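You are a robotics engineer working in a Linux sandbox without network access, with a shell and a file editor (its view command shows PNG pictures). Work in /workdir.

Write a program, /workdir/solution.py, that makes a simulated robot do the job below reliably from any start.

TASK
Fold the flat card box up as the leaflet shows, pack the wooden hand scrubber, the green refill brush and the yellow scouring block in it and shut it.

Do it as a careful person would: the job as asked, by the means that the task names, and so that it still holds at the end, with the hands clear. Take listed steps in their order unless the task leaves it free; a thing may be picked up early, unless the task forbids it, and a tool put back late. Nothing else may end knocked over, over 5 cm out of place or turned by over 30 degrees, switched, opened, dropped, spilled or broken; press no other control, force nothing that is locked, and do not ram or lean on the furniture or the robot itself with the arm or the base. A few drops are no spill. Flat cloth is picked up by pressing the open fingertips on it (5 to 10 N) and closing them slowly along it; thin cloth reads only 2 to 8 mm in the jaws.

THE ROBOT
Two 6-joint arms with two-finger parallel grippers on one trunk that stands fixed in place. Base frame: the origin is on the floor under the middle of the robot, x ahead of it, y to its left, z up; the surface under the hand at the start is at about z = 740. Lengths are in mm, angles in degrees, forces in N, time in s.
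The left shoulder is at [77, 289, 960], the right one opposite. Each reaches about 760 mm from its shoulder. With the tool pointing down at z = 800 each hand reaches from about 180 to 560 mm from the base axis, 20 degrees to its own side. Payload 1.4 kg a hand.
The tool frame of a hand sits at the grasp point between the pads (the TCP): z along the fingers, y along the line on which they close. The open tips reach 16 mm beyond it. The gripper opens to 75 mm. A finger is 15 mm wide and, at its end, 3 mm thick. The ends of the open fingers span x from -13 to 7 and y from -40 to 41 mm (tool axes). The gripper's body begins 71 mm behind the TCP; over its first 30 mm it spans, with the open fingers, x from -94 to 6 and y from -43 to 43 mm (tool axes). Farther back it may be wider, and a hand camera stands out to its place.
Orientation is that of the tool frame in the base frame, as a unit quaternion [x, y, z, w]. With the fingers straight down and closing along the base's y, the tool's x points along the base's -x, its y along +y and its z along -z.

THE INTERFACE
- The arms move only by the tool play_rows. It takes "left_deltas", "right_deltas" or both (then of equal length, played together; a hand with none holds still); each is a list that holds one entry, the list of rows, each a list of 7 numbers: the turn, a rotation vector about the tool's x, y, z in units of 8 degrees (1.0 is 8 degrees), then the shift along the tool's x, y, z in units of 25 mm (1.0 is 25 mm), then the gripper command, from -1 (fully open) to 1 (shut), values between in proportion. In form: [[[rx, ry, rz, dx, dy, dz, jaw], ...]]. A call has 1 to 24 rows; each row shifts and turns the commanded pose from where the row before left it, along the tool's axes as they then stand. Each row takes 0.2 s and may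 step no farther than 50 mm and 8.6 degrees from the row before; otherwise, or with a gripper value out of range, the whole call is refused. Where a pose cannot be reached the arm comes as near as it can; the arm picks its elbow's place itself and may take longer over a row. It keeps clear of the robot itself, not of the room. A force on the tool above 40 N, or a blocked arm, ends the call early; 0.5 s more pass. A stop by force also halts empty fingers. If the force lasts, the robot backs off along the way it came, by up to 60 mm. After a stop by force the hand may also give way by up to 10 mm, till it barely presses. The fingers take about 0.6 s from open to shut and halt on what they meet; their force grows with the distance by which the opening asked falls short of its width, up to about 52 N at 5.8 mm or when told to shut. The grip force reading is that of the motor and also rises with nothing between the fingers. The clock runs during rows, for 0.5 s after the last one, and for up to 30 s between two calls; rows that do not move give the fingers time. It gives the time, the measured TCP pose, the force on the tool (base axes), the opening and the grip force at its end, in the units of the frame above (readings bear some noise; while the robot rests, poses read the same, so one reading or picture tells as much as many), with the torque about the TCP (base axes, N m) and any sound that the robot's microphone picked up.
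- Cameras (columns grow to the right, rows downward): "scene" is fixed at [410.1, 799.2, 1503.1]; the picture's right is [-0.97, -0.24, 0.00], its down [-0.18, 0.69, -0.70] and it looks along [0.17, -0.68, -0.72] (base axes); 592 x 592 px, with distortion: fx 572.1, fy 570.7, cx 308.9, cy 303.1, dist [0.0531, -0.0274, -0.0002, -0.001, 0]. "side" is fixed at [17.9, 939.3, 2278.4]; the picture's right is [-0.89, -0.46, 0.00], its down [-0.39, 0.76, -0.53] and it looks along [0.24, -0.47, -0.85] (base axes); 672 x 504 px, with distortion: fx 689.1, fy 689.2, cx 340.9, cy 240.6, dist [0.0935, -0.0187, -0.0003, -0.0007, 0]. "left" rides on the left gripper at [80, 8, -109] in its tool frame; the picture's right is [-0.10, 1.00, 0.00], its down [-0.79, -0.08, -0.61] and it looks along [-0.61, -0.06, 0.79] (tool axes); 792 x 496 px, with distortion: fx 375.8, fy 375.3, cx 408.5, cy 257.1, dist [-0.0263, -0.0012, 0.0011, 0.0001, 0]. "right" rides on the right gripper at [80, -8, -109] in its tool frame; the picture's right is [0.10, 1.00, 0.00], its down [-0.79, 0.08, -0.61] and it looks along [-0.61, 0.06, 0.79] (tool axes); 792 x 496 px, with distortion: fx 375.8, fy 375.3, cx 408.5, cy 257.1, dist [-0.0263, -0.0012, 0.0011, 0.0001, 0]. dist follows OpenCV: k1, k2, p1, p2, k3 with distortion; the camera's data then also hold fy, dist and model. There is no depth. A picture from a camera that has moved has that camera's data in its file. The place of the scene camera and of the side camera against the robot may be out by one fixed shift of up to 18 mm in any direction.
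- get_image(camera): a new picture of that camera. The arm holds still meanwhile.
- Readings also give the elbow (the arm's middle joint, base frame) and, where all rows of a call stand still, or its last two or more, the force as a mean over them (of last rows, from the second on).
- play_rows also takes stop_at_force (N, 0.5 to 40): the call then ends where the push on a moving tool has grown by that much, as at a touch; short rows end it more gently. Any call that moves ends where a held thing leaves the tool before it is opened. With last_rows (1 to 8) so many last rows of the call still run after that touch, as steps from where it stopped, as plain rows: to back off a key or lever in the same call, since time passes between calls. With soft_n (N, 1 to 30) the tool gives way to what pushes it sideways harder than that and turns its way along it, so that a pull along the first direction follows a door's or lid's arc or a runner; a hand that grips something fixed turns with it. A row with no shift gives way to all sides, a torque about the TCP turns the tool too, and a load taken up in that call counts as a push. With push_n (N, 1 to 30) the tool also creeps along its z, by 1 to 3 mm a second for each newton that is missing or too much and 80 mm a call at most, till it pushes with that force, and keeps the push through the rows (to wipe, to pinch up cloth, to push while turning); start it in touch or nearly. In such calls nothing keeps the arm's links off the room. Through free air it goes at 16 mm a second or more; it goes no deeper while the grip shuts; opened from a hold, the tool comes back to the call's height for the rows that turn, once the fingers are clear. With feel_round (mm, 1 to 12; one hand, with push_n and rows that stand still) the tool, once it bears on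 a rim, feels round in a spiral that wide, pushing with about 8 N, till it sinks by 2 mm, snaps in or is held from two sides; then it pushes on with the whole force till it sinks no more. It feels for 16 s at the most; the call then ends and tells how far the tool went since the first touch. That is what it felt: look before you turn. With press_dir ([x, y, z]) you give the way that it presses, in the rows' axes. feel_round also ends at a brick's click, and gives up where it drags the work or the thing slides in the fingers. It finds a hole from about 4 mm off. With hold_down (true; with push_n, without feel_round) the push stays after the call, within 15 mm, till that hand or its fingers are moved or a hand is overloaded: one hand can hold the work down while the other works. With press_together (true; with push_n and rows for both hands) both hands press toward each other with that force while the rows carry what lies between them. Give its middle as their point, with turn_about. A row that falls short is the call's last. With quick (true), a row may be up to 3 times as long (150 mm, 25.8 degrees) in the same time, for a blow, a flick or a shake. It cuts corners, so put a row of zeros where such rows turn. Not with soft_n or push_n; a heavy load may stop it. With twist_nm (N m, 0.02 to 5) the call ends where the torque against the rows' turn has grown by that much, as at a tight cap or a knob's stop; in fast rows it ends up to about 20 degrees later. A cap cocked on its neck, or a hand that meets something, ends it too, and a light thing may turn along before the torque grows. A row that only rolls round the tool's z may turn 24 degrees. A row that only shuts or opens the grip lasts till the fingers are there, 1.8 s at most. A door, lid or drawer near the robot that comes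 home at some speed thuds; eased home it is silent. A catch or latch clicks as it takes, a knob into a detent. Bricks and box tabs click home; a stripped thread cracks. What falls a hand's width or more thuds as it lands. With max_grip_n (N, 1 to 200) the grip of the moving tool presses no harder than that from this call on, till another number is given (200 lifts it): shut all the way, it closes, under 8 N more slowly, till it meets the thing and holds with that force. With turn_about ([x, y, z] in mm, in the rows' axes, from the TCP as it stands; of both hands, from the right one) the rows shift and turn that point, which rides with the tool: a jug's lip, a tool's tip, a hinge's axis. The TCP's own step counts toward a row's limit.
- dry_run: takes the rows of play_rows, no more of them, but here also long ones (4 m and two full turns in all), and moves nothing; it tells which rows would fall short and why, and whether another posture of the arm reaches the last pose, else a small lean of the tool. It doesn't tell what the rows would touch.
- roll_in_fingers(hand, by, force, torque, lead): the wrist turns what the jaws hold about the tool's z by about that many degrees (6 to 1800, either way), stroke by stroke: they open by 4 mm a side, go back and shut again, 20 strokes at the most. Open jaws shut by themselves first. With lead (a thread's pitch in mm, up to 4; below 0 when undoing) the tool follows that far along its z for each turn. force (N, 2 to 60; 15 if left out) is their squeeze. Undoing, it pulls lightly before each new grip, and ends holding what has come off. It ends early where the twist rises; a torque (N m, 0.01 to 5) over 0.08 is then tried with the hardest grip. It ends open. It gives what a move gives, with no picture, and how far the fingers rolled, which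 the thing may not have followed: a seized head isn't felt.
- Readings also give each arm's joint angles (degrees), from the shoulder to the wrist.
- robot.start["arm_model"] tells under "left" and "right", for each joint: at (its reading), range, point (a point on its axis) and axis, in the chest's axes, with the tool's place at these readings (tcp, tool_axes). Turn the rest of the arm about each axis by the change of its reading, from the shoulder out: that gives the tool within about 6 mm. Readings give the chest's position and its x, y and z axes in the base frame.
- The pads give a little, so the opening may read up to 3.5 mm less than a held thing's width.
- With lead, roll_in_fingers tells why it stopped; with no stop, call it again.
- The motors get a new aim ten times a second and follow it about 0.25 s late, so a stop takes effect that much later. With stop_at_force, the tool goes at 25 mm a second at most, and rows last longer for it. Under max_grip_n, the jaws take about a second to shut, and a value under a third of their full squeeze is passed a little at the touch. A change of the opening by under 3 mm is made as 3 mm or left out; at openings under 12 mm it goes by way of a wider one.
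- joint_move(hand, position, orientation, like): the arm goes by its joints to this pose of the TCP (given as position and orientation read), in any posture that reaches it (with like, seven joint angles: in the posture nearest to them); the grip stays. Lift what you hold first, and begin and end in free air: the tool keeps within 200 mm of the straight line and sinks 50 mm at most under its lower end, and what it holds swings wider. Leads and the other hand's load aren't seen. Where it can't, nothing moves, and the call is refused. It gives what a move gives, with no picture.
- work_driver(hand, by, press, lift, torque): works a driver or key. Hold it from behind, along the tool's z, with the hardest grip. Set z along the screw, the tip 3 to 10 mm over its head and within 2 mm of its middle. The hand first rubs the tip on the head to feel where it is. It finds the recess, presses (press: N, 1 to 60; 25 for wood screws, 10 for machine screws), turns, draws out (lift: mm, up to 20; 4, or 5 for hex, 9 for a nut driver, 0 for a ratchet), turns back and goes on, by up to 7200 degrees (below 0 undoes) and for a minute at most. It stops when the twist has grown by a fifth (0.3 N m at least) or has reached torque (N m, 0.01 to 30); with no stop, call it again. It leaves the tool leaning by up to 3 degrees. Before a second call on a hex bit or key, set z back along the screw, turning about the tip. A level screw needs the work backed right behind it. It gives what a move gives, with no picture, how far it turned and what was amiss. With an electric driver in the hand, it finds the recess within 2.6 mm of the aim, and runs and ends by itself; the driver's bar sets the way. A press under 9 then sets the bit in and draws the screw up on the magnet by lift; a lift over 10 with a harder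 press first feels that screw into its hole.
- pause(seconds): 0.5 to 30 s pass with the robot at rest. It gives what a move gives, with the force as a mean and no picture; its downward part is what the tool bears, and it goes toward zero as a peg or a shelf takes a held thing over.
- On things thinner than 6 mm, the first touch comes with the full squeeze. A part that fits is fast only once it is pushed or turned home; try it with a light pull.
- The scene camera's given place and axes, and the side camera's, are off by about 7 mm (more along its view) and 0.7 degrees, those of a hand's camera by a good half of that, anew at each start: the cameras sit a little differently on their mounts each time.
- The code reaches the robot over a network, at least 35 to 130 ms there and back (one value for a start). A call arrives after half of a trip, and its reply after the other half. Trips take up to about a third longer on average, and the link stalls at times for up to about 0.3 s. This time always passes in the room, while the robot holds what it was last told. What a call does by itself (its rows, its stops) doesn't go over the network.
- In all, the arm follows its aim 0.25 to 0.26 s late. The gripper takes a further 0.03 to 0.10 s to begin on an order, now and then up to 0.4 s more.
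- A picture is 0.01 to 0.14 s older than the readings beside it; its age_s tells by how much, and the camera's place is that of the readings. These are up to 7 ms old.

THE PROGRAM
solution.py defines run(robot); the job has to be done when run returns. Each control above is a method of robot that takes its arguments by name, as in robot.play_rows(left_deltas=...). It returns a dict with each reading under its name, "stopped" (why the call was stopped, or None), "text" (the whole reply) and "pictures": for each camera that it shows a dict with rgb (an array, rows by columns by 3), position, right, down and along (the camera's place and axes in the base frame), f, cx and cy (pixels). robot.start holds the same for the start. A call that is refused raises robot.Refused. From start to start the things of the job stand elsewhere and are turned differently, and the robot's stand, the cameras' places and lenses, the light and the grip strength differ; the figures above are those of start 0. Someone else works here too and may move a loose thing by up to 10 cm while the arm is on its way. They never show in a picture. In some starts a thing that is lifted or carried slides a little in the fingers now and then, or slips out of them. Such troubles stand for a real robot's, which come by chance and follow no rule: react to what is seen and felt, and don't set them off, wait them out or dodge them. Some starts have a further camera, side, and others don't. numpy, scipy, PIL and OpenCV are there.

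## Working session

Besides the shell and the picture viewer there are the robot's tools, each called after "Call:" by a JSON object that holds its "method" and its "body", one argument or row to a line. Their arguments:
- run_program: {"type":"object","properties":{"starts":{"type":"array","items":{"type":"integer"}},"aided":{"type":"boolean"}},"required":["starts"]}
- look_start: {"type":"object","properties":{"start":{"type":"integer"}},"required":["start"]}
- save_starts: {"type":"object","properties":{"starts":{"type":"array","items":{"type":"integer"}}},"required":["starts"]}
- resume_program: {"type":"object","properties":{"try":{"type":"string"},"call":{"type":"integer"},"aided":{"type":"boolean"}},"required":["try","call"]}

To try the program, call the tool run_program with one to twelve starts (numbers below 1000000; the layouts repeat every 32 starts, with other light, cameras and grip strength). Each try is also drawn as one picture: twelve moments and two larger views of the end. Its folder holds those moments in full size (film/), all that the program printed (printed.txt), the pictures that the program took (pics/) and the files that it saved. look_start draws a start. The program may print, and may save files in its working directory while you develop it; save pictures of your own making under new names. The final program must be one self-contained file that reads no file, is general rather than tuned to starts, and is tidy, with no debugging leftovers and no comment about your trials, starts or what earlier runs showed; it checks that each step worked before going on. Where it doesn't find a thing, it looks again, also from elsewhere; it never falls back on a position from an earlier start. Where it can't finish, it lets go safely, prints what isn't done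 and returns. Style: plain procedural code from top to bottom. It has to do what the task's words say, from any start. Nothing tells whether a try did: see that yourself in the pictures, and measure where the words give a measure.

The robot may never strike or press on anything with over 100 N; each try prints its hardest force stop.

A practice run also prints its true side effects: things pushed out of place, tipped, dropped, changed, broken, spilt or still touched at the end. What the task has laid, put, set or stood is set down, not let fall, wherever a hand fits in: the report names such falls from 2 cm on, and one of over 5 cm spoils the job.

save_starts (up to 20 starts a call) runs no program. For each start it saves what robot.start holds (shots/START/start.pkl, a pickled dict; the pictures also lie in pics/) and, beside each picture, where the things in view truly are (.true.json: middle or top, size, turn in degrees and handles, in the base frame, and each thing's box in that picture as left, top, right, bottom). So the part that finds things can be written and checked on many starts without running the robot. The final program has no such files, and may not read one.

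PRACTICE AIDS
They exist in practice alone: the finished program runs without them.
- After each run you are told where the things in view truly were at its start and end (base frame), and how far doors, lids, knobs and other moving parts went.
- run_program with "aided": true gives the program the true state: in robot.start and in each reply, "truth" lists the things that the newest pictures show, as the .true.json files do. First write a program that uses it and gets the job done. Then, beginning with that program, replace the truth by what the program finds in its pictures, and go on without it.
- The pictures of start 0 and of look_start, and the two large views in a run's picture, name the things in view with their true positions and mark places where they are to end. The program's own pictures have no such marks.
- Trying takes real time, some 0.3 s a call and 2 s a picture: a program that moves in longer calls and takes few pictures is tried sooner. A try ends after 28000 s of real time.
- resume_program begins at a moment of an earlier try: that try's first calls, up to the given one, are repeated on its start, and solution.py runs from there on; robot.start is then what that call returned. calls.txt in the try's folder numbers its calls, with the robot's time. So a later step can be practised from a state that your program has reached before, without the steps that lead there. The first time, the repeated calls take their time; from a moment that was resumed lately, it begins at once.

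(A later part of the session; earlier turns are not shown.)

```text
truly, parts that move: flat card box front wall turns from 90 (shut) to 0 (open) degrees: -0 at the start, -0.4 to 90.5 on the way, 89.5 at the end; flat card box wall top turns from 90 (shut) to 0 (open) degrees: -0 at the start, -0 to 98.5 on the way, 82.2 at the end; flat card box left front ear turns from 90 (shut) to 0 (open) degrees: -0 at the start, -27.9 to 167 on the way, 89.6 at the end; flat card box inner wall turns from 90 (shut) to 0 (open) degrees: -0 at the start, -0 to 111 on the way, 96.9 at the end; flat card box left side turns from 90 (shut) to 0 (open) degrees: 0 at the start, 0 to 147.1 on the way, 89.6 at the end; flat card box right front ear turns from 90 (shut) to 0 (open) degrees: -0 at the start, -51.9 to 162.8 on the way, 89.6 at the end; flat card box right side turns from 90 (shut) to 0 (open) degrees: 0 at the start, 0 to 153.3 on the way, 90 at the end; flat card box back wall turns from 90 (shut) to 0 (open) degrees: -0 at the start, -2.3 to 90.5 on the way, 87.7 at the end

start 389: the program ran to its end; ended at 1743 s after 982 calls; force stops 0; side effects: none; picture: runs/074_start389/film.png
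truly, at the start (base frame, mm): flat card box middle [459.0, 168.0, 741.0], turned -70.0 degrees; wooden hand scrubber middle [657.0, -171.0, 754.0], turned 50.0 degrees; flat card box inside top [460.0, 169.0, 743.0], turned -70.0 degrees; green refill brush middle [598.0, -110.0, 754.0], turned -134.0 degrees; yellow scouring block middle [535.0, -53.0, 754.0], turned 43.0 degrees; flat card box inner wall middle [306.0, 113.0, 741.0], turned to -0.0 degrees (shut 90.0, open 0.0); flat card box wall top middle [334.0, 123.0, 741.0], turned to -0.0 degrees (shut 90.0, open 0.0); flat card box front wall middle [362.0, 133.0, 741.0], turned to -0.0 degrees (shut 90.0, open 0.0); flat card box left front ear middle [321.0, 249.0, 741.0], turned to -0.0 degrees (shut 90.0, open 0.0); flat card box right front ear middle [404.0, 18.0, 741.0], turned to -0.0 degrees (shut 90.0, open 0.0); flat card box left side middle [417.0, 284.0, 741.0], turned to 0.0 degrees (shut 90.0, open 0.0); flat card box right side middle [501.0, 53.0, 741.0], turned to -0.0 degrees (shut 90.0, open 0.0); grey order tray middle [596.0, -112.0, 746.0], turned 46.0 degrees; flat card box back wall middle [556.0, 203.0, 741.0], turned to -0.0 degrees (shut 90.0, open 0.0); flat card box left back ear middle [514.0, 319.0, 741.0], turned to 0.0 degrees (shut 90.0, open 0.0); flat card box right back ear middle [597.0, 87.0, 741.0], turned to 0.0 degrees (shut 90.0, open 0.0)
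truly, at the end (base frame, mm): flat card box middle [391.0, 113.0, 741.0], turned -5.0 degrees; wooden hand scrubber middle [427.0, 87.0, 753.0], turned -6.0 degrees; green refill brush middle [421.0, 144.0, 753.0], turned -74.0 degrees; yellow scouring block middle [350.0, 126.0, 753.0], turned 85.0 degrees; flat card box wall top middle [385.0, 39.0, 795.0], turned to 80.7 degrees (shut 90.0, open 0.0); flat card box inner wall middle [386.0, 43.0, 770.0], turned to 98.4 degrees (shut 90.0, open 0.0); flat card box front wall middle [385.0, 36.0, 768.0], turned to 89.5 degrees (shut 90.0, open 0.0); flat card box left back ear middle [331.0, 191.0, 768.0], turned to 89.5 degrees (shut 90.0, open 0.0); flat card box left front ear middle [319.0, 45.0, 768.0], turned to 89.6 degrees (shut 90.0, open 0.0); flat card box lid flap middle [386.0, 48.0, 766.0], turned to 85.0 degrees (shut 90.0, open 0.0); flat card box lid middle [392.0, 120.0, 791.0], turned to 94.8 degrees (shut 90.0, open 0.0); flat card box back wall middle [398.0, 190.0, 768.0], turned to 87.8 degrees (shut 90.0, open 0.0); flat card box left lid wing middle [302.0, 125.0, 771.0], turned to 94.6 degrees (shut 90.0, open 0.0); flat card box left side middle [296.0, 121.0, 768.0], turned to 90.8 degrees (shut 90.0, open 0.0); flat card box right back ear middle [464.0, 180.0, 768.0], turned to 89.5 degrees (shut 90.0, open 0.0); flat card box right lid wing middle [482.0, 110.0, 771.0], turned to 94.5 degrees (shut 90.0, open 0.0)
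truly, parts that move: flat card box inner wall turns from 90 (shut) to 0 (open) degrees: -0 at the start, -1.5 to 107.8 on the way, 98.4 at the end; flat card box wall top turns from 90 (shut) to 0 (open) degrees: -0 at the start, -0 to 98.2 on the way, 80.7 at the end; flat card box front wall turns from 90 (shut) to 0 (open) degrees: -0 at the start, -0.2 to 90.7 on the way, 89.5 at the end; flat card box left front ear turns from 90 (shut) to 0 (open) degrees: -0 at the start, -27.9 to 158.9 on the way, 89.6 at the end; flat card box right front ear turns from 90 (shut) to 0 (open) degrees: -0 at the start, -50.2 to 165.3 on the way, 89.6 at the end; flat card box left side turns from 90 (shut) to 0 (open) degrees: 0 at the start, 0 to 146.9 on the way, 90.8 at the end; flat card box right side turns from 90 (shut) to 0 (open) degrees: -0 at the start, -0 to 152.7 on the way, 90.3 at the end; flat card box back wall turns from 90 (shut) to 0 (open) degrees: -0 at the start, -0.7 to 90.5 on the way, 87.8 at the end

start 391: the program ran to its end; ended at 1747 s after 980 calls; force stops 0; side effects: none; picture: runs/074_start391/film.png
truly, at the start (base frame, mm): flat card box middle [336.0, 131.0, 741.0], turned -86.0 degrees; wooden hand scrubber middle [352.0, -306.0, 754.0], turned -40.0 degrees; flat card box inside top [338.0, 132.0, 743.0], turned -86.0 degrees; green refill brush middle [413.0, -247.0, 754.0], turned 136.0 degrees; yellow scouring block middle [470.0, -183.0, 754.0], turned -47.0 degrees; grey order tray middle [411.0, -244.0, 746.0], turned -44.0 degrees; flat card box right front ear middle [242.0, 2.0, 741.0], turned to -0.0 degrees (shut 90.0, open 0.0); flat card box front wall middle [233.0, 124.0, 741.0],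 turned to -0.0 degrees (shut 90.0, open 0.0); flat card box right side middle [345.0, 9.0, 741.0], turned to 0.0 degrees (shut 90.0, open 0.0); flat card box wall top middle [203.0, 122.0, 741.0], turned to -0.0 degrees (shut 90.0, open 0.0); flat card box inner wall middle [174.0, 120.0, 741.0], turned to -0.0 degrees (shut 90.0, open 0.0); flat card box right back ear middle [447.0, 16.0, 741.0], turned to 0.0 degrees (shut 90.0, open 0.0); flat card box back wall middle [439.0, 139.0, 741.0], turned to -0.0 degrees (shut 90.0, open 0.0); flat card box left front ear middle [225.0, 247.0, 741.0], turned to -0.0 degrees (shut 90.0, open 0.0); flat card box left side middle [327.0, 254.0, 741.0], turned to 0.0 degrees (shut 90.0, open 0.0); flat card box left back ear middle [430.0, 261.0, 741.0], turned to 0.0 degrees (shut 90.0, open 0.0)
truly, at the end (base frame, mm): flat card box middle [395.0, 105.0, 741.0], turned -6.0 degrees; wooden hand scrubber middle [429.0, 80.0, 753.0], turned -6.0 degrees; flat card box inside top [395.0, 106.0, 743.0], turned -6.0 degrees; green refill brush middle [429.0, 141.0, 753.0], turned 149.0 degrees; yellow scouring block middle [354.0, 126.0, 753.0], turned 85.0 degrees; flat card box wall top middle [387.0, 32.0, 795.0], turned to 80.5 degrees (shut 90.0, open 0.0); flat card box left back ear middle [336.0, 185.0, 768.0], turned to 89.5 degrees (shut 90.0, open 0.0); flat card box lid middle [396.0, 112.0, 792.0], turned to 94.1 degrees (shut 90.0, open 0.0); flat card box left lid wing middle [304.0, 119.0, 772.0], turned to 90.9 degrees (shut 90.0, open 0.0); flat card box left side middle [299.0, 115.0, 768.0], turned to 90.6 degrees (shut 90.0, open 0.0); flat card box left front ear middle [321.0, 39.0, 768.0], turned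 to 89.6 degrees (shut 90.0, open 0.0); flat card box back wall middle [403.0, 182.0, 768.0], turned to 87.7 degrees (shut 90.0, open 0.0); flat card box inner wall middle [388.0, 35.0, 770.0], turned to 98.6 degrees (shut 90.0, open 0.0); flat card box front wall middle [387.0, 28.0, 768.0], turned to 89.5 degrees (shut 90.0, open 0.0); flat card box lid flap middle [388.0, 40.0, 768.0], turned to 85.7 degrees (shut 90.0, open 0.0); flat card box right front ear middle [454.0, 24.0, 768.0], turned to 89.6 degrees (shut 90.0, open 0.0)
truly, parts that move: flat card box right front ear turns from 90 (shut) to 0 (open) degrees: -0 at the start, -57.7 to 157.9 on the way, 89.6 at the end; flat card box front wall turns from 90 (shut) to 0 (open) degrees: -0 at the start, -0.1 to 90.5 on the way, 89.5 at the end; flat card box right side turns from 90 (shut) to 0 (open) degrees: 0 at the start, 0 to 155.1 on the way, 90.1 at the end; flat card box wall top turns from 90 (shut) to 0 (open) degrees: -0 at the start, -0 to 98.8 on the way, 80.5 at the end; flat card box inner wall turns from 90 (shut) to 0 (open) degrees: -0 at the start, -1.5 to 108.2 on the way, 98.6 at the end; flat card box right back ear turns from 90 (shut) to 0 (open) degrees: 0 at the start, -57.7 to 165.1 on the way, 89.5 at the end; flat card box back wall turns from 90 (shut) to 0 (open) degrees: -0 at the start, -0.4 to 90.5 on the way, 87.7 at the end; flat card box left front ear turns from 90 (shut) to 0 (open) degrees: -0 at the start, -36.7 to 164.1 on the way, 89.6 at the end

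start 396: the program ran to its end; ended at 1652 s after 942 calls; force stops 0; side effects: none; picture: runs/074_start396/film.png
truly, at the start (base frame, mm): flat card box middle [370.0, 119.0, 741.0], turned -96.0 degrees; wooden hand scrubber middle [410.0, -338.0, 754.0], turned 14.0 degrees; flat card box inside top [372.0, 119.0, 743.0], turned -96.0 degrees; green refill brush middle [397.0, -254.0, 754.0], turned -170.0 degrees; yellow scouring block middle [379.0, -171.0, 754.0], turned 7.0 degrees; flat card box front wall middle [267.0, 130.0, 741.0], turned to -0.0 degrees (shut 90.0, open 0.0); grey order tray middle [395.0, -254.0, 746.0], turned 10.0 degrees; flat card box right side middle [357.0, -3.0, 741.0], turned to 0.0 degrees (shut 90.0, open 0.0); flat card box wall top middle [237.0, 133.0, 741.0], turned to -0.0 degrees (shut 90.0, open 0.0); flat card box right front ear middle [255.0, 7.0, 741.0], turned to -0.0 degrees (shut 90.0, open 0.0); flat card box inner wall middle [208.0, 136.0, 741.0], turned to -0.0 degrees (shut 90.0, open 0.0); flat card box back wall middle [473.0, 108.0, 741.0], turned to -0.0 degrees (shut 90.0, open 0.0); flat card box right back ear middle [459.0, -14.0, 741.0], turned to 0.0 degrees (shut 90.0, open 0.0); flat card box left side middle [383.0, 242.0, 741.0], turned to 0.0 degrees (shut 90.0, open 0.0); flat card box left front ear middle [281.0, 252.0, 741.0], turned to -0.0 degrees (shut 90.0, open 0.0); flat card box left back ear middle [485.0, 231.0, 741.0], turned to 0.0 degrees (shut 90.0, open 0.0)
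truly, at the end (base frame, mm): flat card box middle [388.0, 109.0, 741.0], turned -6.0 degrees; wooden hand scrubber middle [416.0, 79.0, 753.0], turned -6.0 degrees; flat card box inside top [388.0, 111.0, 743.0], turned -6.0 degrees; green refill brush middle [417.0, 138.0, 753.0], turned 147.0 degrees; yellow scouring block middle [349.0, 127.0, 753.0], turned 83.0 degrees; flat card box wall top middle [379.0, 36.0, 795.0], turned to 82.1 degrees (shut 90.0, open 0.0); flat card box left back ear middle [329.0, 189.0, 768.0], turned to 89.5 degrees (shut 90.0, open 0.0); flat card box left lid wing middle [298.0, 124.0, 771.0], turned to 93.7 degrees (shut 90.0, open 0.0); flat card box lid middle [388.0, 116.0, 791.0], turned to 94.8 degrees (shut 90.0, open 0.0); flat card box inner wall middle [380.0, 40.0, 769.0], turned to 97.1 degrees (shut 90.0, open 0.0); flat card box left side middle [292.0, 120.0, 768.0], turned to 90.8 degrees (shut 90.0, open 0.0); flat card box front wall middle [379.0, 33.0, 768.0], turned to 89.5 degrees (shut 90.0, open 0.0); flat card box left front ear middle [313.0, 43.0, 768.0], turned to 89.6 degrees (shut 90.0, open 0.0); flat card box lid flap middle [380.0, 44.0, 766.0], turned to 84.9 degrees (shut 90.0, open 0.0); flat card box back wall middle [396.0, 186.0, 768.0], turned to 87.8 degrees (shut 90.0, open 0.0); flat card box right front ear middle [446.0, 29.0, 768.0], turned to 89.6 degrees (shut 90.0, open 0.0)
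truly, parts that move: flat card box front wall turns from 90 (shut) to 0 (open) degrees: -0 at the start, -0.1 to 90.5 on the way, 89.5 at the end; flat card box right side turns from 90 (shut) to 0 (open) degrees: 0 at the start, 0 to 154.2 on the way, 89.9 at the end; flat card box wall top turns from 90 (shut) to 0 (open) degrees: -0 at the start, -0 to 98.6 on the way, 82.1 at the end; flat card box right front ear turns from 90 (shut) to 0 (open) degrees: -0 at the start, -55 to 164.4 on the way, 89.6 at the end; flat card box inner wall turns from 90 (shut) to 0 (open) degrees: -0 at the start, -0 to 109.8 on the way, 97.1 at the end; flat card box back wall turns from 90 (shut) to 0 (open) degrees: -0 at the start, -1.2 to 90.5 on the way, 87.8 at the end; flat card box right back ear turns from 90 (shut) to 0 (open) degrees: 0 at the start, -54.9 to 166.2 on the way, 89.5 at the end; flat card box left side turns from 90 (shut) to 0 (open) degrees: 0 at the start, 0 to 151.4 on the way, 90.8 at the end

start 397: the program ran to its end; ended at 1666 s after 913 calls; force stops 0; side effects: none; picture: runs/074_start397/film.png
truly, at the start (base frame, mm): flat card box middle [330.0, 224.0, 741.0], turned -112.0 degrees; wooden hand scrubber middle [434.0, -106.0, 754.0], turned 102.0 degrees; flat card box inside top [332.0, 224.0, 743.0], turned -112.0 degrees; green refill brush middle [350.0, -116.0, 754.0], turned -82.0 degrees; yellow scouring block middle [266.0, -131.0, 754.0], turned 95.0 degrees; flat card box back wall middle [426.0, 185.0, 741.0], turned to -0.0 degrees (shut 90.0, open 0.0); grey order tray middle [350.0, -119.0, 746.0], turned 98.0 degrees; flat card box right side middle [284.0, 110.0, 741.0], turned to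 0.0 degrees (shut 90.0, open 0.0); flat card box front wall middle [234.0, 263.0, 741.0], turned to -0.0 degrees (shut 90.0, open 0.0); flat card box right back ear middle [379.0, 72.0, 741.0], turned to 0.0 degrees (shut 90.0, open 0.0); flat card box left side middle [377.0, 339.0, 741.0], turned to 0.0 degrees (shut 90.0, open 0.0); flat card box wall top middle [207.0, 275.0, 741.0], turned to -0.0 degrees (shut 90.0, open 0.0); flat card box right front ear middle [189.0, 149.0, 741.0], turned to -0.0 degrees (shut 90.0, open 0.0); flat card box left back ear middle [471.0, 300.0, 741.0], turned to 0.0 degrees (shut 90.0, open 0.0); flat card box inner wall middle [180.0, 286.0, 741.0], turned to -0.0 degrees (shut 90.0, open 0.0); flat card box lid middle [516.0, 148.0, 741.0], turned to 0.0 degrees (shut 90.0, open 0.0)
truly, at the end (base frame, mm): flat card box middle [387.0, 115.0, 741.0], turned -8.0 degrees; wooden hand scrubber middle [410.0, 87.0, 753.0], turned 174.0 degrees; flat card box inside top [387.0, 116.0, 743.0], turned -8.0 degrees; green refill brush middle [417.0, 145.0, 753.0], turned -30.0 degrees; yellow scouring block middle [347.0, 136.0, 753.0], turned 82.0 degrees; flat card box left back ear middle [331.0, 196.0, 768.0], turned to 89.5 degrees (shut 90.0, open 0.0); flat card box wall top middle [378.0, 42.0, 795.0], turned to 82.2 degrees (shut 90.0, open 0.0); flat card box back wall middle [397.0, 192.0, 768.0], turned to 87.8 degrees (shut 90.0, open 0.0); flat card box lid middle [388.0, 122.0, 791.0], turned to 94.8 degrees (shut 90.0, open 0.0); flat card box left lid wing middle [298.0, 131.0, 771.0], turned to 94.4 degrees (shut 90.0, open 0.0); flat card box left side middle [292.0, 127.0, 768.0], turned to 90.4 degrees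 (shut 90.0, open 0.0); flat card box left front ear middle [311.0, 51.0, 768.0], turned to 89.6 degrees (shut 90.0, open 0.0); flat card box inner wall middle [378.0, 46.0, 769.0], turned to 96.9 degrees (shut 90.0, open 0.0); flat card box front wall middle [377.0, 39.0, 768.0], turned to 89.5 degrees (shut 90.0, open 0.0); flat card box lid flap middle [379.0, 50.0, 766.0], turned to 84.9 degrees (shut 90.0, open 0.0); flat card box right back ear middle [464.0, 179.0, 768.0], turned to 89.5 degrees (shut 90.0, open 0.0)
truly, parts that move: flat card box back wall turns from 90 (shut) to 0 (open) degrees: -0 at the start, -0.6 to 90.5 on the way, 87.8 at the end; flat card box right side turns from 90 (shut) to 0 (open) degrees: 0 at the start, 0 to 151.4 on the way, 89.8 at the end; flat card box front wall turns from 90 (shut) to 0 (open) degrees: -0 at the start, -0.1 to 90.5 on the way, 89.5 at the end; flat card box right back ear turns from 90 (shut) to 0 (open) degrees: 0 at the start, -44.7 to 160.9 on the way, 89.5 at the end; flat card box left side turns from 90 (shut) to 0 (open) degrees: 0 at the start, 0 to 149.3 on the way, 90.4 at the end; flat card box wall top turns from 90 (shut) to 0 (open) degrees: -0 at the start, -0 to 97.7 on the way, 82.2 at the end; flat card box right front ear turns from 90 (shut) to 0 (open) degrees: -0 at the start, -44.7 to 161.4 on the way, 89.6 at the end; flat card box left back ear turns from 90 (shut) to 0 (open) degrees: 0 at the start, -37.8 to 159.3 on the way, 89.5 at the end

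start 403: the program ran to its end; ended at 1796 s after 1003 calls; force stops 1, the hardest at 40 N; side effects: none; picture: runs/074_start403/film.png
truly, at the start (base frame, mm): flat card box middle [402.0, 225.0, 741.0], turned -24.0 degrees; wooden hand scrubber middle [345.0, -85.0, 754.0], turned -163.0 degrees; flat card box inside top [403.0, 226.0, 743.0], turned -24.0 degrees; green refill brush middle [362.0, -168.0, 754.0], turned 13.0 degrees; yellow scouring block middle [384.0, -250.0, 754.0], turned -170.0 degrees; flat card box wall top middle [348.0, 103.0, 741.0], turned to -0.0 degrees (shut 90.0, open 0.0); flat card box inner wall middle [336.0, 76.0, 741.0], turned to 0.0 degrees (shut 90.0, open 0.0); flat card box front wall middle [360.0, 130.0, 741.0], turned to -0.0 degrees (shut 90.0, open 0.0); flat card box left front ear middle [248.0, 181.0, 741.0], turned to -0.0 degrees (shut 90.0, open 0.0); flat card box right front ear middle [473.0, 81.0, 741.0], turned to -0.0 degrees (shut 90.0, open 0.0); flat card box left side middle [290.0, 275.0, 741.0], turned to 0.0 degrees (shut 90.0, open 0.0); grey order tray middle [365.0, -168.0, 746.0], turned -167.0 degrees; flat card box right side middle [515.0, 174.0, 741.0], turned to 0.0 degrees (shut 90.0, open 0.0); flat card box back wall middle [444.0, 319.0, 741.0], turned to -0.0 degrees (shut 90.0, open 0.0); flat card box left back ear middle [332.0, 368.0, 741.0], turned to 0.0 degrees (shut 90.0, open 0.0); flat card box right back ear middle [556.0, 268.0, 741.0], turned to 0.0 degrees (shut 90.0, open 0.0)
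truly, at the end (base frame, mm): flat card box middle [387.0, 106.0, 741.0], turned -9.0 degrees; wooden hand scrubber middle [414.0, 80.0, 753.0], turned 171.0 degrees; flat card box inside top [388.0, 107.0, 743.0], turned -9.0 degrees; green refill brush middle [422.0, 139.0, 753.0], turned -24.0 degrees; yellow scouring block middle [347.0, 123.0, 753.0], turned -98.0 degrees; flat card box wall top middle [376.0, 33.0, 795.0], turned to 81.9 degrees (shut 90.0, open 0.0); flat card box left front ear middle [310.0, 43.0, 768.0], turned to 89.6 degrees (shut 90.0, open 0.0); flat card box front wall middle [376.0, 30.0, 768.0], turned to 89.5 degrees (shut 90.0, open 0.0); flat card box inner wall middle [377.0, 37.0, 769.0], turned to 97.3 degrees (shut 90.0, open 0.0); flat card box lid flap middle [378.0, 41.0, 766.0], turned to 84.9 degrees (shut 90.0, open 0.0); flat card box lid middle [388.0, 113.0, 791.0], turned to 94.8 degrees (shut 90.0, open 0.0); flat card box right front ear middle [443.0, 23.0, 768.0], turned to 89.6 degrees (shut 90.0, open 0.0); flat card box left lid wing middle [299.0, 124.0, 771.0], turned to 96.0 degrees (shut 90.0, open 0.0); flat card box left side middle [292.0, 120.0, 768.0], turned to 90.1 degrees (shut 90.0, open 0.0); flat card box left back ear middle [332.0, 188.0, 768.0], turned to 89.5 degrees (shut 90.0, open 0.0); grey order tray middle [363.0, -165.0, 746.0], turned -167.0 degrees
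truly, parts that move: flat card box wall top turns from 90 (shut) to 0 (open) degrees: -0 at the start, -0 to 98.1 on the way, 81.9 at the end; flat card box inner wall turns from 90 (shut) to 0 (open) degrees: 0 at the start, 0 to 108.4 on the way, 97.3 at the end; flat card box front wall turns from 90 (shut) to 0 (open) degrees: -0 at the start, -0 to 91.2 on the way, 89.5 at the end; flat card box left front ear turns from 90 (shut) to 0 (open) degrees: -0 at the start, -22 to 152.3 on the way, 89.6 at the end; flat card box right front ear turns from 90 (shut) to 0 (open) degrees: -0 at the start, -39.4 to 160.5 on the way, 89.6 at the end; flat card box left side turns from 90 (shut) to 0 (open) degrees: 0 at the start, 0 to 144.4 on the way, 90.1 at the end; flat card box right side turns from 90 (shut) to 0 (open) degrees: 0 at the start, 0 to 149.8 on the way, 89.7 at the end; flat card box back wall turns from 90 (shut) to 0 (open) degrees: -0 at the start, -1.7 to 90.5 on the way, 87.8 at the end

start 405: the program ran to its end; ended at 1866 s after 1026 calls; force stops 0; side effects: none; picture: runs/074_start405/film.png
truly, at the start (base frame, mm): flat card box middle [329.0, 163.0, 741.0], turned 25.0 degrees; wooden hand scrubber middle [282.0, -288.0, 754.0], turned 13.0 degrees; flat card box inside top [328.0, 164.0, 743.0], turned 25.0 degrees; green refill brush middle [272.0, -203.0, 754.0], turned -171.0 degrees; yellow scouring block middle [256.0, -120.0, 754.0], turned 6.0 degrees; flat card box left front ear middle [261.0, 17.0, 741.0], turned to -0.0 degrees (shut 90.0, open 0.0); flat card box left side middle [218.0, 110.0, 741.0], turned to 0.0 degrees (shut 90.0, open 0.0); flat card box front wall middle [373.0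, 69.0, 741.0], turned to -0.0 degrees (shut 90.0, open 0.0); flat card box wall top middle [386.0, 42.0, 741.0], turned to -0.0 degrees (shut 90.0, open 0.0); grey order tray middle [269.0, -204.0, 746.0], turned 9.0 degrees; flat card box inner wall middle [398.0, 15.0, 741.0], turned to 0.0 degrees (shut 90.0, open 0.0); flat card box left back ear middle [174.0, 203.0, 741.0], turned to 0.0 degrees (shut 90.0, open 0.0); flat card box back wall middle [285.0, 256.0, 741.0], turned to -0.0 degrees (shut 90.0, open 0.0); flat card box right front ear middle [484.0, 122.0, 741.0], turned to -0.0 degrees (shut 90.0, open 0.0); flat card box right side middle [441.0, 215.0, 741.0], turned to 0.0 degrees (shut 90.0, open 0.0); flat card box left lid wing middle [141.0, 300.0, 741.0], turned to 0.0 degrees (shut 90.0, open 0.0)
truly, at the end (base frame, mm): flat card box middle [391.0, 106.0, 741.0], turned -7.0 degrees; wooden hand scrubber middle [414.0, 82.0, 753.0], turned 171.0 degrees; flat card box inside top [391.0, 108.0, 743.0], turned -7.0 degrees; green refill brush middle [423.0, 135.0, 753.0], turned -14.0 degrees; yellow scouring block middle [351.0, 123.0, 753.0], turned 83.0 degrees; flat card box wall top middle [382.0, 33.0, 795.0], turned to 80.5 degrees (shut 90.0, open 0.0); flat card box left front ear middle [316.0, 42.0, 768.0], turned to 89.6 degrees (shut 90.0, open 0.0); flat card box front wall middle [382.0, 30.0, 768.0], turned to 89.5 degrees (shut 90.0, open 0.0); flat card box inner wall middle [383.0, 37.0, 770.0], turned to 98.6 degrees (shut 90.0, open 0.0); flat card box left back ear middle [334.0, 187.0, 768.0], turned to 89.5 degrees (shut 90.0, open 0.0); flat card box lid flap middle [383.0, 42.0, 766.0], turned to 85.0 degrees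 (shut 90.0, open 0.0); flat card box lid middle [392.0, 113.0, 791.0], turned to 94.8 degrees (shut 90.0, open 0.0); flat card box back wall middle [401.0, 183.0, 768.0], turned to 87.8 degrees (shut 90.0, open 0.0); flat card box right front ear middle [449.0, 25.0, 768.0], turned to 89.6 degrees (shut 90.0, open 0.0); flat card box left lid wing middle [303.0, 122.0, 771.0], turned to 97.6 degrees (shut 90.0, open 0.0); flat card box left side middle [295.0, 118.0, 768.0], turned to 90.2 degrees (shut 90.0, open 0.0)
truly, parts that move: flat card box left front ear turns from 90 (shut) to 0 (open) degrees: -0 at the start, -54.2 to 158.8 on the way, 89.6 at the end; flat card box left side turns from 90 (shut) to 0 (open) degrees: 0 at the start, 0 to 153.9 on the way, 90.2 at the end; flat card box front wall turns from 90 (shut) to 0 (open) degrees: -0 at the start, -0.3 to 90.5 on the way, 89.5 at the end; flat card box wall top turns from 90 (shut) to 0 (open) degrees: -0 at the start, -0 to 98.2 on the way, 80.5 at the end; flat card box inner wall turns from 90 (shut) to 0 (open) degrees: 0 at the start, -1.5 to 110.8 on the way, 98.6 at the end; flat card box left back ear turns from 90 (shut) to 0 (open) degrees: 0 at the start, -54.2 to 158.2 on the way, 89.5 at the end; flat card box back wall turns from 90 (shut) to 0 (open) degrees: -0 at the start, -1.4 to 90.5 on the way, 87.8 at the end; flat card box right front ear turns from 90 (shut) to 0 (open) degrees: -0 at the start, -27.9 to 156.4 on the way, 89.6 at the end

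start 409: the program ran to its end; ended at 2087 s after 1192 calls; force stops 2, the hardest at 40 N; side effects: none; picture: runs/074_start409/film.png
truly, at the start (base frame, mm): flat card box middle [540.0, 195.0, 741.0], turned 43.0 degrees; wooden hand scrubber middle [682.0, -269.0, 754.0], turned 97.0 degrees; flat card box inside top [539.0, 196.0, 743.0], turned 43.0 degrees; green refill brush middle [597.0, -271.0, 754.0], turned -87.0 degrees; yellow scouring block middle [513.0, -279.0, 754.0], turned 90.0 degrees; flat card box left back ear middle [380.0, 187.0, 741.0], turned to 0.0 degrees (shut 90.0, open 0.0); flat card box left side middle [450.0, 111.0, 741.0], turned to 0.0 degrees (shut 90.0, open 0.0); flat card box left lid wing middle [319.0, 269.0, 741.0], turned to 0.0 degrees (shut 90.0, open 0.0); flat card box left front ear middle [519.0, 36.0, 741.0], turned to -0.0 degrees (shut 90.0, open 0.0); flat card box back wall middle [471.0, 271.0, 741.0], turned to -0.0 degrees (shut 90.0, open 0.0); flat card box lid middle [404.0, 343.0, 741.0], turned to 0.0 degrees (shut 90.0, open 0.0); flat card box front wall middle [610.0, 119.0, 741.0], turned to -0.0 degrees (shut 90.0, open 0.0); flat card box lid flap middle [341.0, 412.0, 741.0], turned to 0.0 degrees (shut 90.0, open 0.0); flat card box wall top middle [631.0, 97.0, 741.0], turned to -0.0 degrees (shut 90.0, open 0.0); flat card box inner wall middle [650.0, 75.0, 741.0], turned to 0.0 degrees (shut 90.0, open 0.0); flat card box right back ear middle [562.0, 353.0, 741.0], turned to 0.0 degrees (shut 90.0, open 0.0)
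truly, at the end (base frame, mm): flat card box middle [397.0, 108.0, 741.0], turned -7.0 degrees; wooden hand scrubber middle [427.0, 81.0, 753.0], turned 174.0 degrees; flat card box inside top [397.0, 110.0, 743.0], turned -7.0 degrees; green refill brush middle [428.0, 144.0, 753.0], turned 43.0 degrees; yellow scouring block middle [354.0, 117.0, 753.0], turned 84.0 degrees; flat card box wall top middle [389.0, 35.0, 795.0], turned to 82.4 degrees (shut 90.0, open 0.0); flat card box left front ear middle [322.0, 43.0, 768.0], turned to 89.6 degrees (shut 90.0, open 0.0); flat card box front wall middle [388.0, 32.0, 768.0], turned to 89.5 degrees (shut 90.0, open 0.0); flat card box inner wall middle [389.0, 39.0, 769.0], turned to 96.7 degrees (shut 90.0, open 0.0); flat card box lid flap middle [390.0, 43.0, 770.0], turned to 86.4 degrees (shut 90.0, open 0.0); flat card box lid middle [398.0, 115.0, 793.0], turned to 93.4 degrees (shut 90.0, open 0.0); flat card box right front ear middle [456.0, 27.0, 768.0], turned to 89.6 degrees (shut 90.0, open 0.0); flat card box left back ear middle [339.0, 189.0, 768.0], turned to 89.5 degrees (shut 90.0, open 0.0); flat card box left lid wing middle [307.0, 123.0, 773.0], turned to 92.4 degrees (shut 90.0, open 0.0); flat card box left side middle [301.0, 119.0, 768.0], turned to 90.3 degrees (shut 90.0, open 0.0); flat card box back wall middle [406.0, 185.0, 768.0], turned to 87.7 degrees (shut 90.0, open 0.0)
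truly, parts that move: flat card box left back ear turns from 90 (shut) to 0 (open) degrees: 0 at the start, -36.3 to 164 on the way, 89.5 at the end; flat card box left side turns from 90 (shut) to 0 (open) degrees: 0 at the start, 0 to 149 on the way, 90.3 at the end; flat card box left lid wing turns from 90 (shut) to 0 (open) degrees: 0 at the start, 0 to 165.2 on the way, 92.4 at the end; flat card box left front ear turns from 90 (shut) to 0 (open) degrees: -0 at the start, -36.4 to 164.8 on the way, 89.6 at the end; flat card box back wall turns from 90 (shut) to 0 (open) degrees: -0 at the start, -0.9 to 90.5 on the way, 87.7 at the end; flat card box lid turns from 90 (shut) to 0 (open) degrees: 0 at the start, -0.8 to 93.4 on the way, 93.4 at the end; flat card box front wall turns from 90 (shut) to 0 (open) degrees: -0 at the start, -3.9 to 90.6 on the way, 89.5 at the end; flat card box lid flap turns from 90 (shut) to 0 (open) degrees: 0 at the start, 0 to 121.8 on the way, 86.4 at the end

start 413: the program ran to its end; ended at 1795 s after 1032 calls; force stops 0; side effects: none; picture: runs/074_start413/film.png
truly, at the start (base frame, mm): flat card box middle [437.0, 203.0, 741.0], turned -13.0 degrees; wooden hand scrubber middle [566.0, -66.0, 754.0], turned 156.0 degrees; flat card box inside top [437.0, 204.0, 743.0], turned -13.0 degrees; green refill brush middle [524.0, -140.0, 754.0], turned -28.0 degrees; yellow scouring block middle [486.0, -217.0, 754.0], turned 149.0 degrees; flat card box left front ear middle [294.0, 131.0, 741.0], turned to -0.0 degrees (shut 90.0, open 0.0); flat card box left side middle [317.0, 231.0, 741.0], turned to 0.0 degrees (shut 90.0, open 0.0); flat card box front wall middle [413.0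, 102.0, 741.0], turned to -0.0 degrees (shut 90.0, open 0.0); flat card box wall top middle [407.0, 73.0, 741.0], turned to -0.0 degrees (shut 90.0, open 0.0); flat card box inner wall middle [400.0, 44.0, 741.0], turned to 0.0 degrees (shut 90.0, open 0.0); flat card box left back ear middle [341.0, 331.0, 741.0], turned to 0.0 degrees (shut 90.0, open 0.0); flat card box back wall middle [461.0, 303.0, 741.0], turned to -0.0 degrees (shut 90.0, open 0.0); flat card box right front ear middle [533.0, 75.0, 741.0], turned to -0.0 degrees (shut 90.0, open 0.0); flat card box right side middle [557.0, 174.0, 741.0], turned to 0.0 degrees (shut 90.0, open 0.0); flat card box left lid wing middle [374.0, 427.0, 741.0], turned to 0.0 degrees (shut 90.0, open 0.0); flat card box right back ear middle [580.0, 274.0, 741.0], turned to 0.0 degrees (shut 90.0, open 0.0)
truly, at the end (base frame, mm): flat card box middle [389.0, 111.0, 741.0], turned -7.0 degrees; wooden hand scrubber middle [420.0, 87.0, 753.0], turned 174.0 degrees; flat card box inside top [389.0, 113.0, 743.0], turned -7.0 degrees; green refill brush middle [422.0, 144.0, 753.0], turned 30.0 degrees; yellow scouring block middle [346.0, 126.0, 753.0], turned -96.0 degrees; flat card box wall top middle [381.0, 38.0, 795.0], turned to 80.6 degrees (shut 90.0, open 0.0); flat card box left front ear middle [314.0, 46.0, 768.0], turned to 89.6 degrees (shut 90.0, open 0.0); flat card box left back ear middle [331.0, 192.0, 768.0], turned to 89.5 degrees (shut 90.0, open 0.0); flat card box front wall middle [380.0, 35.0, 768.0], turned to 89.5 degrees (shut 90.0, open 0.0); flat card box inner wall middle [381.0, 42.0, 770.0], turned to 98.6 degrees (shut 90.0, open 0.0); flat card box lid flap middle [382.0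, 46.0, 766.0], turned to 84.9 degrees (shut 90.0, open 0.0); flat card box lid middle [390.0, 118.0, 791.0], turned to 94.9 degrees (shut 90.0, open 0.0); flat card box left lid wing middle [299.0, 126.0, 771.0], turned to 93.1 degrees (shut 90.0, open 0.0); flat card box left side middle [293.0, 122.0, 768.0], turned to 90.4 degrees (shut 90.0, open 0.0); flat card box back wall middle [398.0, 188.0, 768.0], turned to 87.8 degrees (shut 90.0, open 0.0); flat card box right front ear middle [448.0, 31.0, 768.0], turned to 89.6 degrees (shut 90.0, open 0.0)
truly, parts that move: flat card box left front ear turns from 90 (shut) to 0 (open) degrees: -0 at the start, -46.7 to 155.2 on the way, 89.6 at the end; flat card box left side turns from 90 (shut) to 0 (open) degrees: 0 at the start, 0 to 151.5 on the way, 90.4 at the end; flat card box front wall turns from 90 (shut) to 0 (open) degrees: -0 at the start, -0 to 90.7 on the way, 89.5 at the end; flat card box wall top turns from 90 (shut) to 0 (open) degrees: -0 at the start, -0 to 98.1 on the way, 80.6 at the end; flat card box inner wall turns from 90 (shut) to 0 (open) degrees: 0 at the start, -1.5 to 109.8 on the way, 98.6 at the end; flat card box left back ear turns from 90 (shut) to 0 (open) degrees: 0 at the start, -46.6 to 158.9 on the way, 89.5 at the end; flat card box back wall turns from 90 (shut) to 0 (open) degrees: -0 at the start, -0.2 to 90.5 on the way, 87.8 at the end; flat card box right front ear turns from 90 (shut) to 0 (open) degrees: -0 at the start, -45.4 to 163.8 on the way, 89.6 at the end

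start 414: the program ran to its end; ended at 343 s after 128 calls; force stops 0; side effects: none; picture: runs/074_start414/film.png
truly, at the start (base frame, mm): flat card box middle [536.0, 151.0, 741.0], turned 21.0 degrees; wooden hand scrubber middle [617.0, -126.0, 754.0], turned 113.0 degrees; flat card box inside top [536.0, 152.0, 743.0], turned 21.0 degrees; green refill brush middle [535.0, -150.0, 754.0], turned -71.0 degrees; yellow scouring block middle [456.0, -180.0, 754.0], turned 106.0 degrees; flat card box left side middle [421.0, 107.0, 741.0], turned to 0.0 degrees (shut 90.0, open 0.0); flat card box left back ear middle [385.0, 203.0, 741.0], turned to 0.0 degrees (shut 90.0, open 0.0); flat card box left front ear middle [458.0, 11.0, 741.0], turned to -0.0 degrees (shut 90.0, open 0.0); flat card box left lid wing middle [359.0, 302.0, 741.0], turned to 0.0 degrees (shut 90.0, open 0.0); grey order tray middle [536.0, -153.0, 746.0], turned 109.0 degrees; flat card box back wall middle [499.0, 247.0, 741.0], turned to -0.0 degrees (shut 90.0, open 0.0); flat card box lid middle [465.0, 339.0, 741.0], turned to 0.0 degrees (shut 90.0, open 0.0); flat card box front wall middle [573.0, 54.0, 741.0], turned to -0.0 degrees (shut 90.0, open 0.0); flat card box wall top middle [584.0, 26.0, 741.0], turned to -0.0 degrees (shut 90.0, open 0.0); flat card box inner wall middle [594.0, -1.0, 741.0], turned to 0.0 degrees (shut 90.0, open 0.0); flat card box lid flap middle [431.0, 426.0, 741.0], turned to 0.0 degrees (shut 90.0, open 0.0)
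truly, at the end (base frame, mm): flat card box middle [536.0, 151.0, 741.0], turned 21.0 degrees; wooden hand scrubber middle [617.0, -126.0, 754.0], turned 113.0 degrees; flat card box inside top [536.0, 152.0, 743.0], turned 21.0 degrees; green refill brush middle [535.0, -150.0, 754.0], turned -71.0 degrees; yellow scouring block middle [456.0, -180.0, 754.0], turned 106.0 degrees; flat card box left back ear middle [385.0, 203.0, 741.0], turned to 0.0 degrees (shut 90.0, open 0.0); flat card box back wall middle [499.0, 247.0, 741.0], turned to -0.0 degrees (shut 90.0, open 0.0); flat card box left side middle [421.0, 107.0, 741.0], turned to 0.0 degrees (shut 90.0, open 0.0); grey order tray middle [536.0, -153.0, 746.0], turned 109.0 degrees; flat card box left lid wing middle [359.0, 302.0, 741.0], turned to 0.0 degrees (shut 90.0, open 0.0); flat card box lid middle [465.0, 339.0, 741.0], turned to 0.0 degrees (shut 90.0, open 0.0); flat card box left front ear middle [458.0, 11.0, 741.0], turned to -0.0 degrees (shut 90.0, open 0.0); flat card box front wall middle [573.0, 54.0, 741.0], turned to -0.0 degrees (shut 90.0, open 0.0); flat card box right back ear middle [615.0, 291.0, 741.0], turned to 0.0 degrees (shut 90.0, open 0.0); flat card box lid flap middle [431.0, 426.0, 741.0], turned to 0.0 degrees (shut 90.0, open 0.0); flat card box right side middle [651.0, 195.0, 741.0], turned to 0.0 degrees (shut 90.0, open 0.0)
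truly, parts that move: flat card box left side turns from 90 (shut) to 0 (open) degrees: 0 at the start, 0 to 0 on the way, 0 at the end; flat card box left back ear turns from 90 (shut) to 0 (open) degrees: 0 at the start, 0 to 0 on the way, 0 at the end; flat card box left front ear turns from 90 (shut) to 0 (open) degrees: -0 at the start, -0 to -0 on the way, -0 at the end; flat card box left lid wing turns from 90 (shut) to 0 (open) degrees: 0 at the start, 0 to 0 on the way, 0 at the end; flat card box back wall turns from 90 (shut) to 0 (open) degrees: -0 at the start, -0 to -0 on the way, -0 at the end; flat card box lid turns from 90 (shut) to 0 (open) degrees: 0 at the start, 0 to 0 on the way, 0 at the end; flat card box front wall turns from 90 (shut) to 0 (open) degrees: -0 at the start, -0 to -0 on the way, -0 at the end; flat card box wall top turns from 90 (shut) to 0 (open) degrees: -0 at the start, -0 to -0 on the way, -0 at the end
```

```bash
cd /workdir; cut -c1-170 runs/074_start414/log.txt; echo; awk '/CHECKPOINT 5/{f=1} f' runs/074_start387/log.txt | grep -v "^spot\|grazing\|down \|grip " | sed 's/LS=.*IW=[0-9()]*//' | cut -c1-200 | head -90
```

```text
blank 360 [551, 146, 23]
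  cal view left 88 98 [1.8 1.  0.5 0.2 0.3 0.2] mount 0.98
  cal view left 62 63 [1.7 0.8 1.5 0.3 0.7 0.1] mount 0.98
  cal view left 61 62 [0.9 1.5 0.8 0.6 0.3 0.2] mount 1.0
  cal view right 57 166 [ 9.6 10.2  9.5  1.3  1.2  0.3] mount 0.97
  cal view right 31 120 [ 5.2 10.1 10.6  1.6  1.3  1.7] mount 0.98
  cal view right 29 71 [8.5 9.3 5.1 1.6 1.7 0.7] mount 0.8
  cal view right 15 143 [7.7 2.5 9.5 0.6 1.3 0.8] mount 0.93
  cal view right 25 149 [9.7 5.  3.2 1.  1.5 0.4] mount 0.9
  cal view right 36 59 [2.3 0.6 0.7 0.2 0.8 0.1] mount 0.95
  cal view right 29 164 [5.9 2.  1.7 0.4 1.  0.2] mount 0.97
  cal view left 125 133 [0.7 0.8 0.3 0.2 0.2 0.1] mount 1.0
  cal view left 66 82 [1.1 0.3 0.4 0.1 0.3 0.2] mount 0.98
  cal view left 64 66 [2.2 1.2 1.  0.5 0.6 0.1] mount 0.98
  cal view left 91 95 [0.8 0.7 0.5 0.2 0.2 0.2] mount 0.9
cal [ 0.  -0.   0.3  2.6  0.1 -2.1 -0.  -0.  -0.9 -0.6 -1.3  1. ] [-0.  0. -0. -0. -0. -0.  0.  0. -0. -0. -0. -0.] 7 [1.9 2.  1.1 1.4 2.3 1.7 1.6]
blank 515 [535, 150, 19]
  cal view left 88 106 [1.6 1.2 0.6 0.3 0.3 0.2] mount 0.97
  cal view left 62 62 [1.7 0.8 1.6 0.3 0.7 0.1] mount 1.0
  cal view left 61 64 [0.9 1.5 0.8 0.6 0.3 0.2] mount 0.93
  cal view right 61 135 [5.4 7.5 5.  1.1 0.9 0.3] mount 0.95
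  cal view right 37 156 [3.3 7.4 3.6 1.  0.5 0.7] mount 0.97
  cal view right 28 72 [8.6 9.3 5.  1.6 1.7 0.7] mount 0.8
  cal view right 48 164 [4.6 5.7 7.1 1.5 2.2 1.6] mount 0.97
  cal view right 98 100 [1.  0.7 0.8 0.2 0.2 0.1] mount 0.95
  cal view right 61 69 [2.5 0.9 0.9 0.3 0.7 0.2] mount 0.87
  cal view right 114 120 [0.8 0.4 0.3 0.1 0.1 0.1] mount 0.98
  cal view left 121 137 [0.7 0.8 0.3 0.2 0.2 0.1] mount 1.0
  cal view left 72 83 [1.  0.3 0.4 0.1 0.3 0.2] mount 1.0
  cal view left 63 66 [1.4 1.1 0.8 0.5 0.4 0.1] mount 0.97
  cal view left 88 95 [0.8 0.7 0.5 0.2 0.2 0.2] mount 0.92
cal [-0.2 -0.1  0.3  2.6  0.  -2.  -0.7 -1.8 -1.2 -0.7 -1.1  1. ] [-0.2  0.2  0.2  4.7  0.9  3.5  0.7  1.8 -2.5  2.2 -1.3 -0.5] 10 [2.  1.6 1.1 2.3 1.2 0.9 2.  2.2 1.7 1.
blank 507 [519, 146, 21]
  cal view left 79 96 [2.2 1.3 0.5 0.3 0.4 0.2] mount 0.98
  cal view left 64 65 [1.6 0.8 1.4 0.3 0.6 0.1] mount 0.98
  cal view left 65 68 [0.9 1.5 1.  0.6 0.3 0.2] mount 0.88
  cal view right 56 148 [7.2 6.9 4.7 1.  1.1 0.2] mount 0.93
  cal view right 32 122 [4.9 9.  9.  1.5 1.4 1.9] mount 0.98
  cal view right 24 70 [6.  8.9 4.6 1.7 1.2 0.8] mount 0.87
  cal view right 87 146 [1.7 0.7 0.8 0.2 0.4 0.3] mount 0.83
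  cal view right 86 90 [2.  1.  1.1 0.3 0.4 0.1] mount 0.97
  cal view right 61 67 [2.3 0.8 0.8 0.3 0.7 0.2] mount 0.98
  cal view right 113 120 [0.7 0.4 0.3 0.1 0.1 0.1] mount 0.93
  cal view left 121 137 [0.7 0.9 0.3 0.2 0.2 0.2] mount 1.0
  cal view left 79 89 [1.  0.3 0.4 0.1 0.3 0.2] mount 0.98
  cal view left 64 69 [1.8 1.2 1.  0.5 0.5 0.1] mount 1.0
  cal view left 84 96 [0.9 0.8 0.5 0.2 0.2 0.3] mount 0.9
cal [-0.1 -0.1  0.3  2.5  0.  -2.  -1.7 -1.2 -0.8 -1.3 -1.4  1.5] [-0.2  0.3  0.2  4.7  0.8  3.4  1.7  1.2 -2.6  2.2 -1.  -1. ] 10 [1.9 2.9 1.6 2.2 1.8 0.7 1.3 2.2 1.9 1.
PRINT the flat box was not found. Not done: folding the sides up, folding the ears in, setting the sides upright, rolling the front wall, folding the back wall and the wi

CHECKPOINT 5 1419.9 real 1820 cpu 120 ['233308', '212568']
  in place base -2.07
  place [390 110  -8] -0.48
  route [315.7 168.1 -99.8] [390 110  -8] [ 0.5 -1.  -0.7] [71. 68. 67. 63. 60. 59. 60. 62. 66. 72. 81. 90.]
  carry left left side [30.  -1.7 15.8  0.4] 4 -0.02
  #52 glance left 84/105 at 312 168 -100 err [-6.2  3.4  0.4 -0. ]
 [0N 2.2] [0N 2.2] [0N 2.2] [0N 2.2] [1N 2.2] [1N 2.2] [0N 2.2] [1N 2.2]    led tip [-96.1  31.6  68.6] F [ 3.  1. -2.]
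  #53 look 0.96 at 389 113 -7 err [-3.4  3.5  0.2  0.1]  BW=34 LW=90(93) RW=95
== base 0 left left side [30.   0.1  0.  -0.9] -0.47
  #54 glance left 62/64 at 390 112 -8 err [-2.7  2.7 -0.4 -0. ]
 [1N 2.2] [1N 2.2]    led tip [-94.3  -0.   31.8] F [-0. -0.  1.]
  #55 look 0.93 at 390 108 -7 err [-4.2  2.1 -0. ]  BW=33 LW=90(93) RW=96
CHECKPOINT 6 1528.9 real 1951 cpu 133 ['233308', '212568']
== lid flap 0 left [18.  -0.8 27.   0.7] -0.7
  #56 glance right 69/83 at 390 111 -7 err [-3.8  5.   0. ]
    holds tip [30.9 -0.6  9. ] F [-1. -3. 24.]
  #57 glance left 107/113 at 392 107 -9 err [-1.5  1.1 -1.3]
 [0N 2.2] [1N 2.2] [2N 2.2] [2N 2.2] [2N 2.2] [2N 2.2] [2N 2.2] [2N 2.2]    led tip [  4.2 151.6 189.3] F [-3.  1. -1.]
  #58 look 0.69 at 392 113 -7 err [-2.2  5.7 -0.1]  BW=9(40) LID=79(24) FL=48(45) LW=93 RW=96
CHECKPOINT 7 1601.9 real 2052 cpu 139 ['233308', '212572']
== pack yellow scouring block right [-13.8  -0.1 -13.    0.3  -0. ] -0.03
  glance at yellow scouring block 0.98 [3.1 1. ] 0.33888664300083293
  #59 glance right 34/56 at 393 111 -7 err [-1.   3.7  0.6]
    packed 0.98 [-1.8  3.2] tip [-39.6   9.5  74.4] F [-1. -1. -2.]
== pack green refill brush left [-21.3   0.7 -71.3  75.4   0. ] -0.07
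  glance at green refill brush 0.95 [9.3 3.7] 36.999487089561754
  #60 glance left 31/42 at 390 113 -7 err [-2.4  5.5  0.3]
    packed 0.89 [-2.6  2.3] tip [25.  34.3 76.1] F [ 0. -0. -3.]
== pack wooden hand scrubber left [-0.2  0.1  0.   5.5  0. ] -0.0
  glance at wooden hand scrubber 0.94 [ 6.  -0.4] 177.84885757475948
  #61 glance left 21/53 at 386 115 -7 err [-7.6  7.3  0.2]
    packed 0.85 [10.7 -0.5] tip [ 27.3 -17.5  70.9] F [-1. -1. -2.]
CHECKPOINT 8 1762.1 real 2218 cpu 145 ['233308', '212572']
== lid 0 left [-1.6  1.   0.3] [  0.    0.1   0.1 -29.8] -0.46
  #62 glance right 51/61 at 386 114 -7 err [-7.7  6.4  0.4]
    holds tip [ -3.8 -90.7   2.5] F [-3. -5. 22.]
  #63 glance left 3/54 at 381 112 -6 err [-13.1   4.5   1.8]
PRINT the box has moved
  #64 look 0.64 at 393 109 -7 err [-0.8  1.8 -0.2]  BW=18(41) LID=71(24) FL=45 LW=94 RW=109(94)
== lid 0 left [-2.3  0.4  0.7] [ -0.1   0.1  -0.1 -30.1] -0.47
  #65 glance right 50/61 at 390 111 -7 err [-3.2  4.1 -0.6]
    holds tip [ 10.4 -88.5   2.4] F [-0. -3. 22.]
  #66 glance left 1/54 at 389 112 -7 err [-4.8 10.7  0.6]
 [k0.3 0.0N] [k0.7 0.0N] [k1.0 0.0N] [k1.3 0.0N] [k1.7 0.0N] [k2.0 0.0N]    lid tip [-0.7 33.4 80.3] F [ 1.  1. -2.]
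    k2.25 0.1N back [-0.  -0.3 -0.2] tip [ -0.3 -74.6 109.8] F [ 2.  2. -2.]
    k2.50 0.0N back [-0.  -0.3 -0.4] tip [ -0.2 -71.7 104.2] F [-0.  1. -2.]
    k2.75 0.0N back [-0.  -0.3 -0.3] tip [  1.3 -67.8 102.9] F [0. 0. 0.]
    k3.00 0.0N back [-0.  -0.4 -0.3] tip [  1.1 -65.9  97.6] F [5. 3. 0.]
    k3.25 0.1N back [-0.  -0.3 -0.2] tip [  1.3 -61.4  93.6] F [-0. -1. -2.]
    k3.50 0.0N back [-0.  -0.1 -0.1] tip [  0.9 -60.4  92.5] F [ 2.  1. -0.]
    k3.75 0.0N back [ 0.2 -0.2 -0.1] tip [  1.5 -55.2  90.6] F [ 4.  2. -1.]
    k4.00 0.0N back [ 0.1 -0.2 -0.1] tip [  3.6 -51.   90.6] F [-1. -1. -2.]
    k4.25 0.2N back [0.2 0.  0.3] tip [ -0.1 -54.8  80.8] F [ 1. -0.  3.]
    k4.50 0.2N back [0.3 0.2 0.5] tip [  0.7 -57.2  73.7] F [ 3.  2. -1.]
    k4.75 0.2N back [0.1 0.1 0.3] tip [  0.2 -57.7  68.6] F [ 0. -0.  1.]
    k5.00 0.0N back [0.  0.2 0.3] tip [ -0.1 -59.4  60.3] F [ 2.  2. -2.]
 [k5.4 1.6N] [k5.6 0.5N] [k5.8 0.4N] [k6.0 0.4N]    lid tip [-1.  27.8 54.9] F [-4. -0.  2.]
  #67 look 0.89 at 392 103 -5 err [-1.7  2.2  0.2]  BW=4 LID=11 FL=41 LW=90(93) RW=91
  in place lid -10.65
  place [390 110  -8] -11.06
  place [360 100  -8] -10.73
  place [420 100  -8] -11.09
  place [380 160 -16] -13.11
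  place [380 160   0] -11.36
  place [390 110 -24] -14.4
  place [390 110   8] -10.16
  place [410 160  -8] -12.35
  place [360 100 -24] -12.37
  place [360 100   8] -10.19
  route [392.4 102.8  -5.4] [390 110   8] [ 0.6  1.2 -0.5] [30. 31. 31. 31. 33. 30. 30. 29. 30. 30. 29. 25.]
  carry left left side [30.   0.1 -0.  -0.5] 2 -0.0
  #68 glance left 60/62 at 392 103 -5 err [-2.4  2.6  0.2]
 [0N 2.2] [0N 2.2]    led tip [-96.4   0.   31.5] F [-1.  5.  0.]
  #69 look 0.94 at 393 111 9 err [-1.4  2.1  0.5]  BW=5 LID=10 FL=44 LW=90(93) RW=91
PRINT the lid is out of reach
  #70 look 0.90 at 392 111 9 err [-1.6  1.4  0.4]  BW=5 LID=10 FL=44 LW=90 RW=91
  in place lid -9.96
  place [390 110 -16] -12.12
  place [380 160  -8] -13.62
  place [410 150  -8] -12.38
  place [360 110  -8] -10.78
  place [420  90  -8] -10.7
  place [380 160 -24] -15.37
  place [410 150 -24] -14.75
  place [360 110 -24] -12.63
  place [420  90 -24] -13.93
  place [390 110 -32] -14.82
PRINT the lid is out of reach
  #71 look 0.89 at 392 111 9 err [-2.1  2.   0.3]  BW=5 LID=10 FL=44 LW=90(93) RW=91
  in place lid -9.88
```

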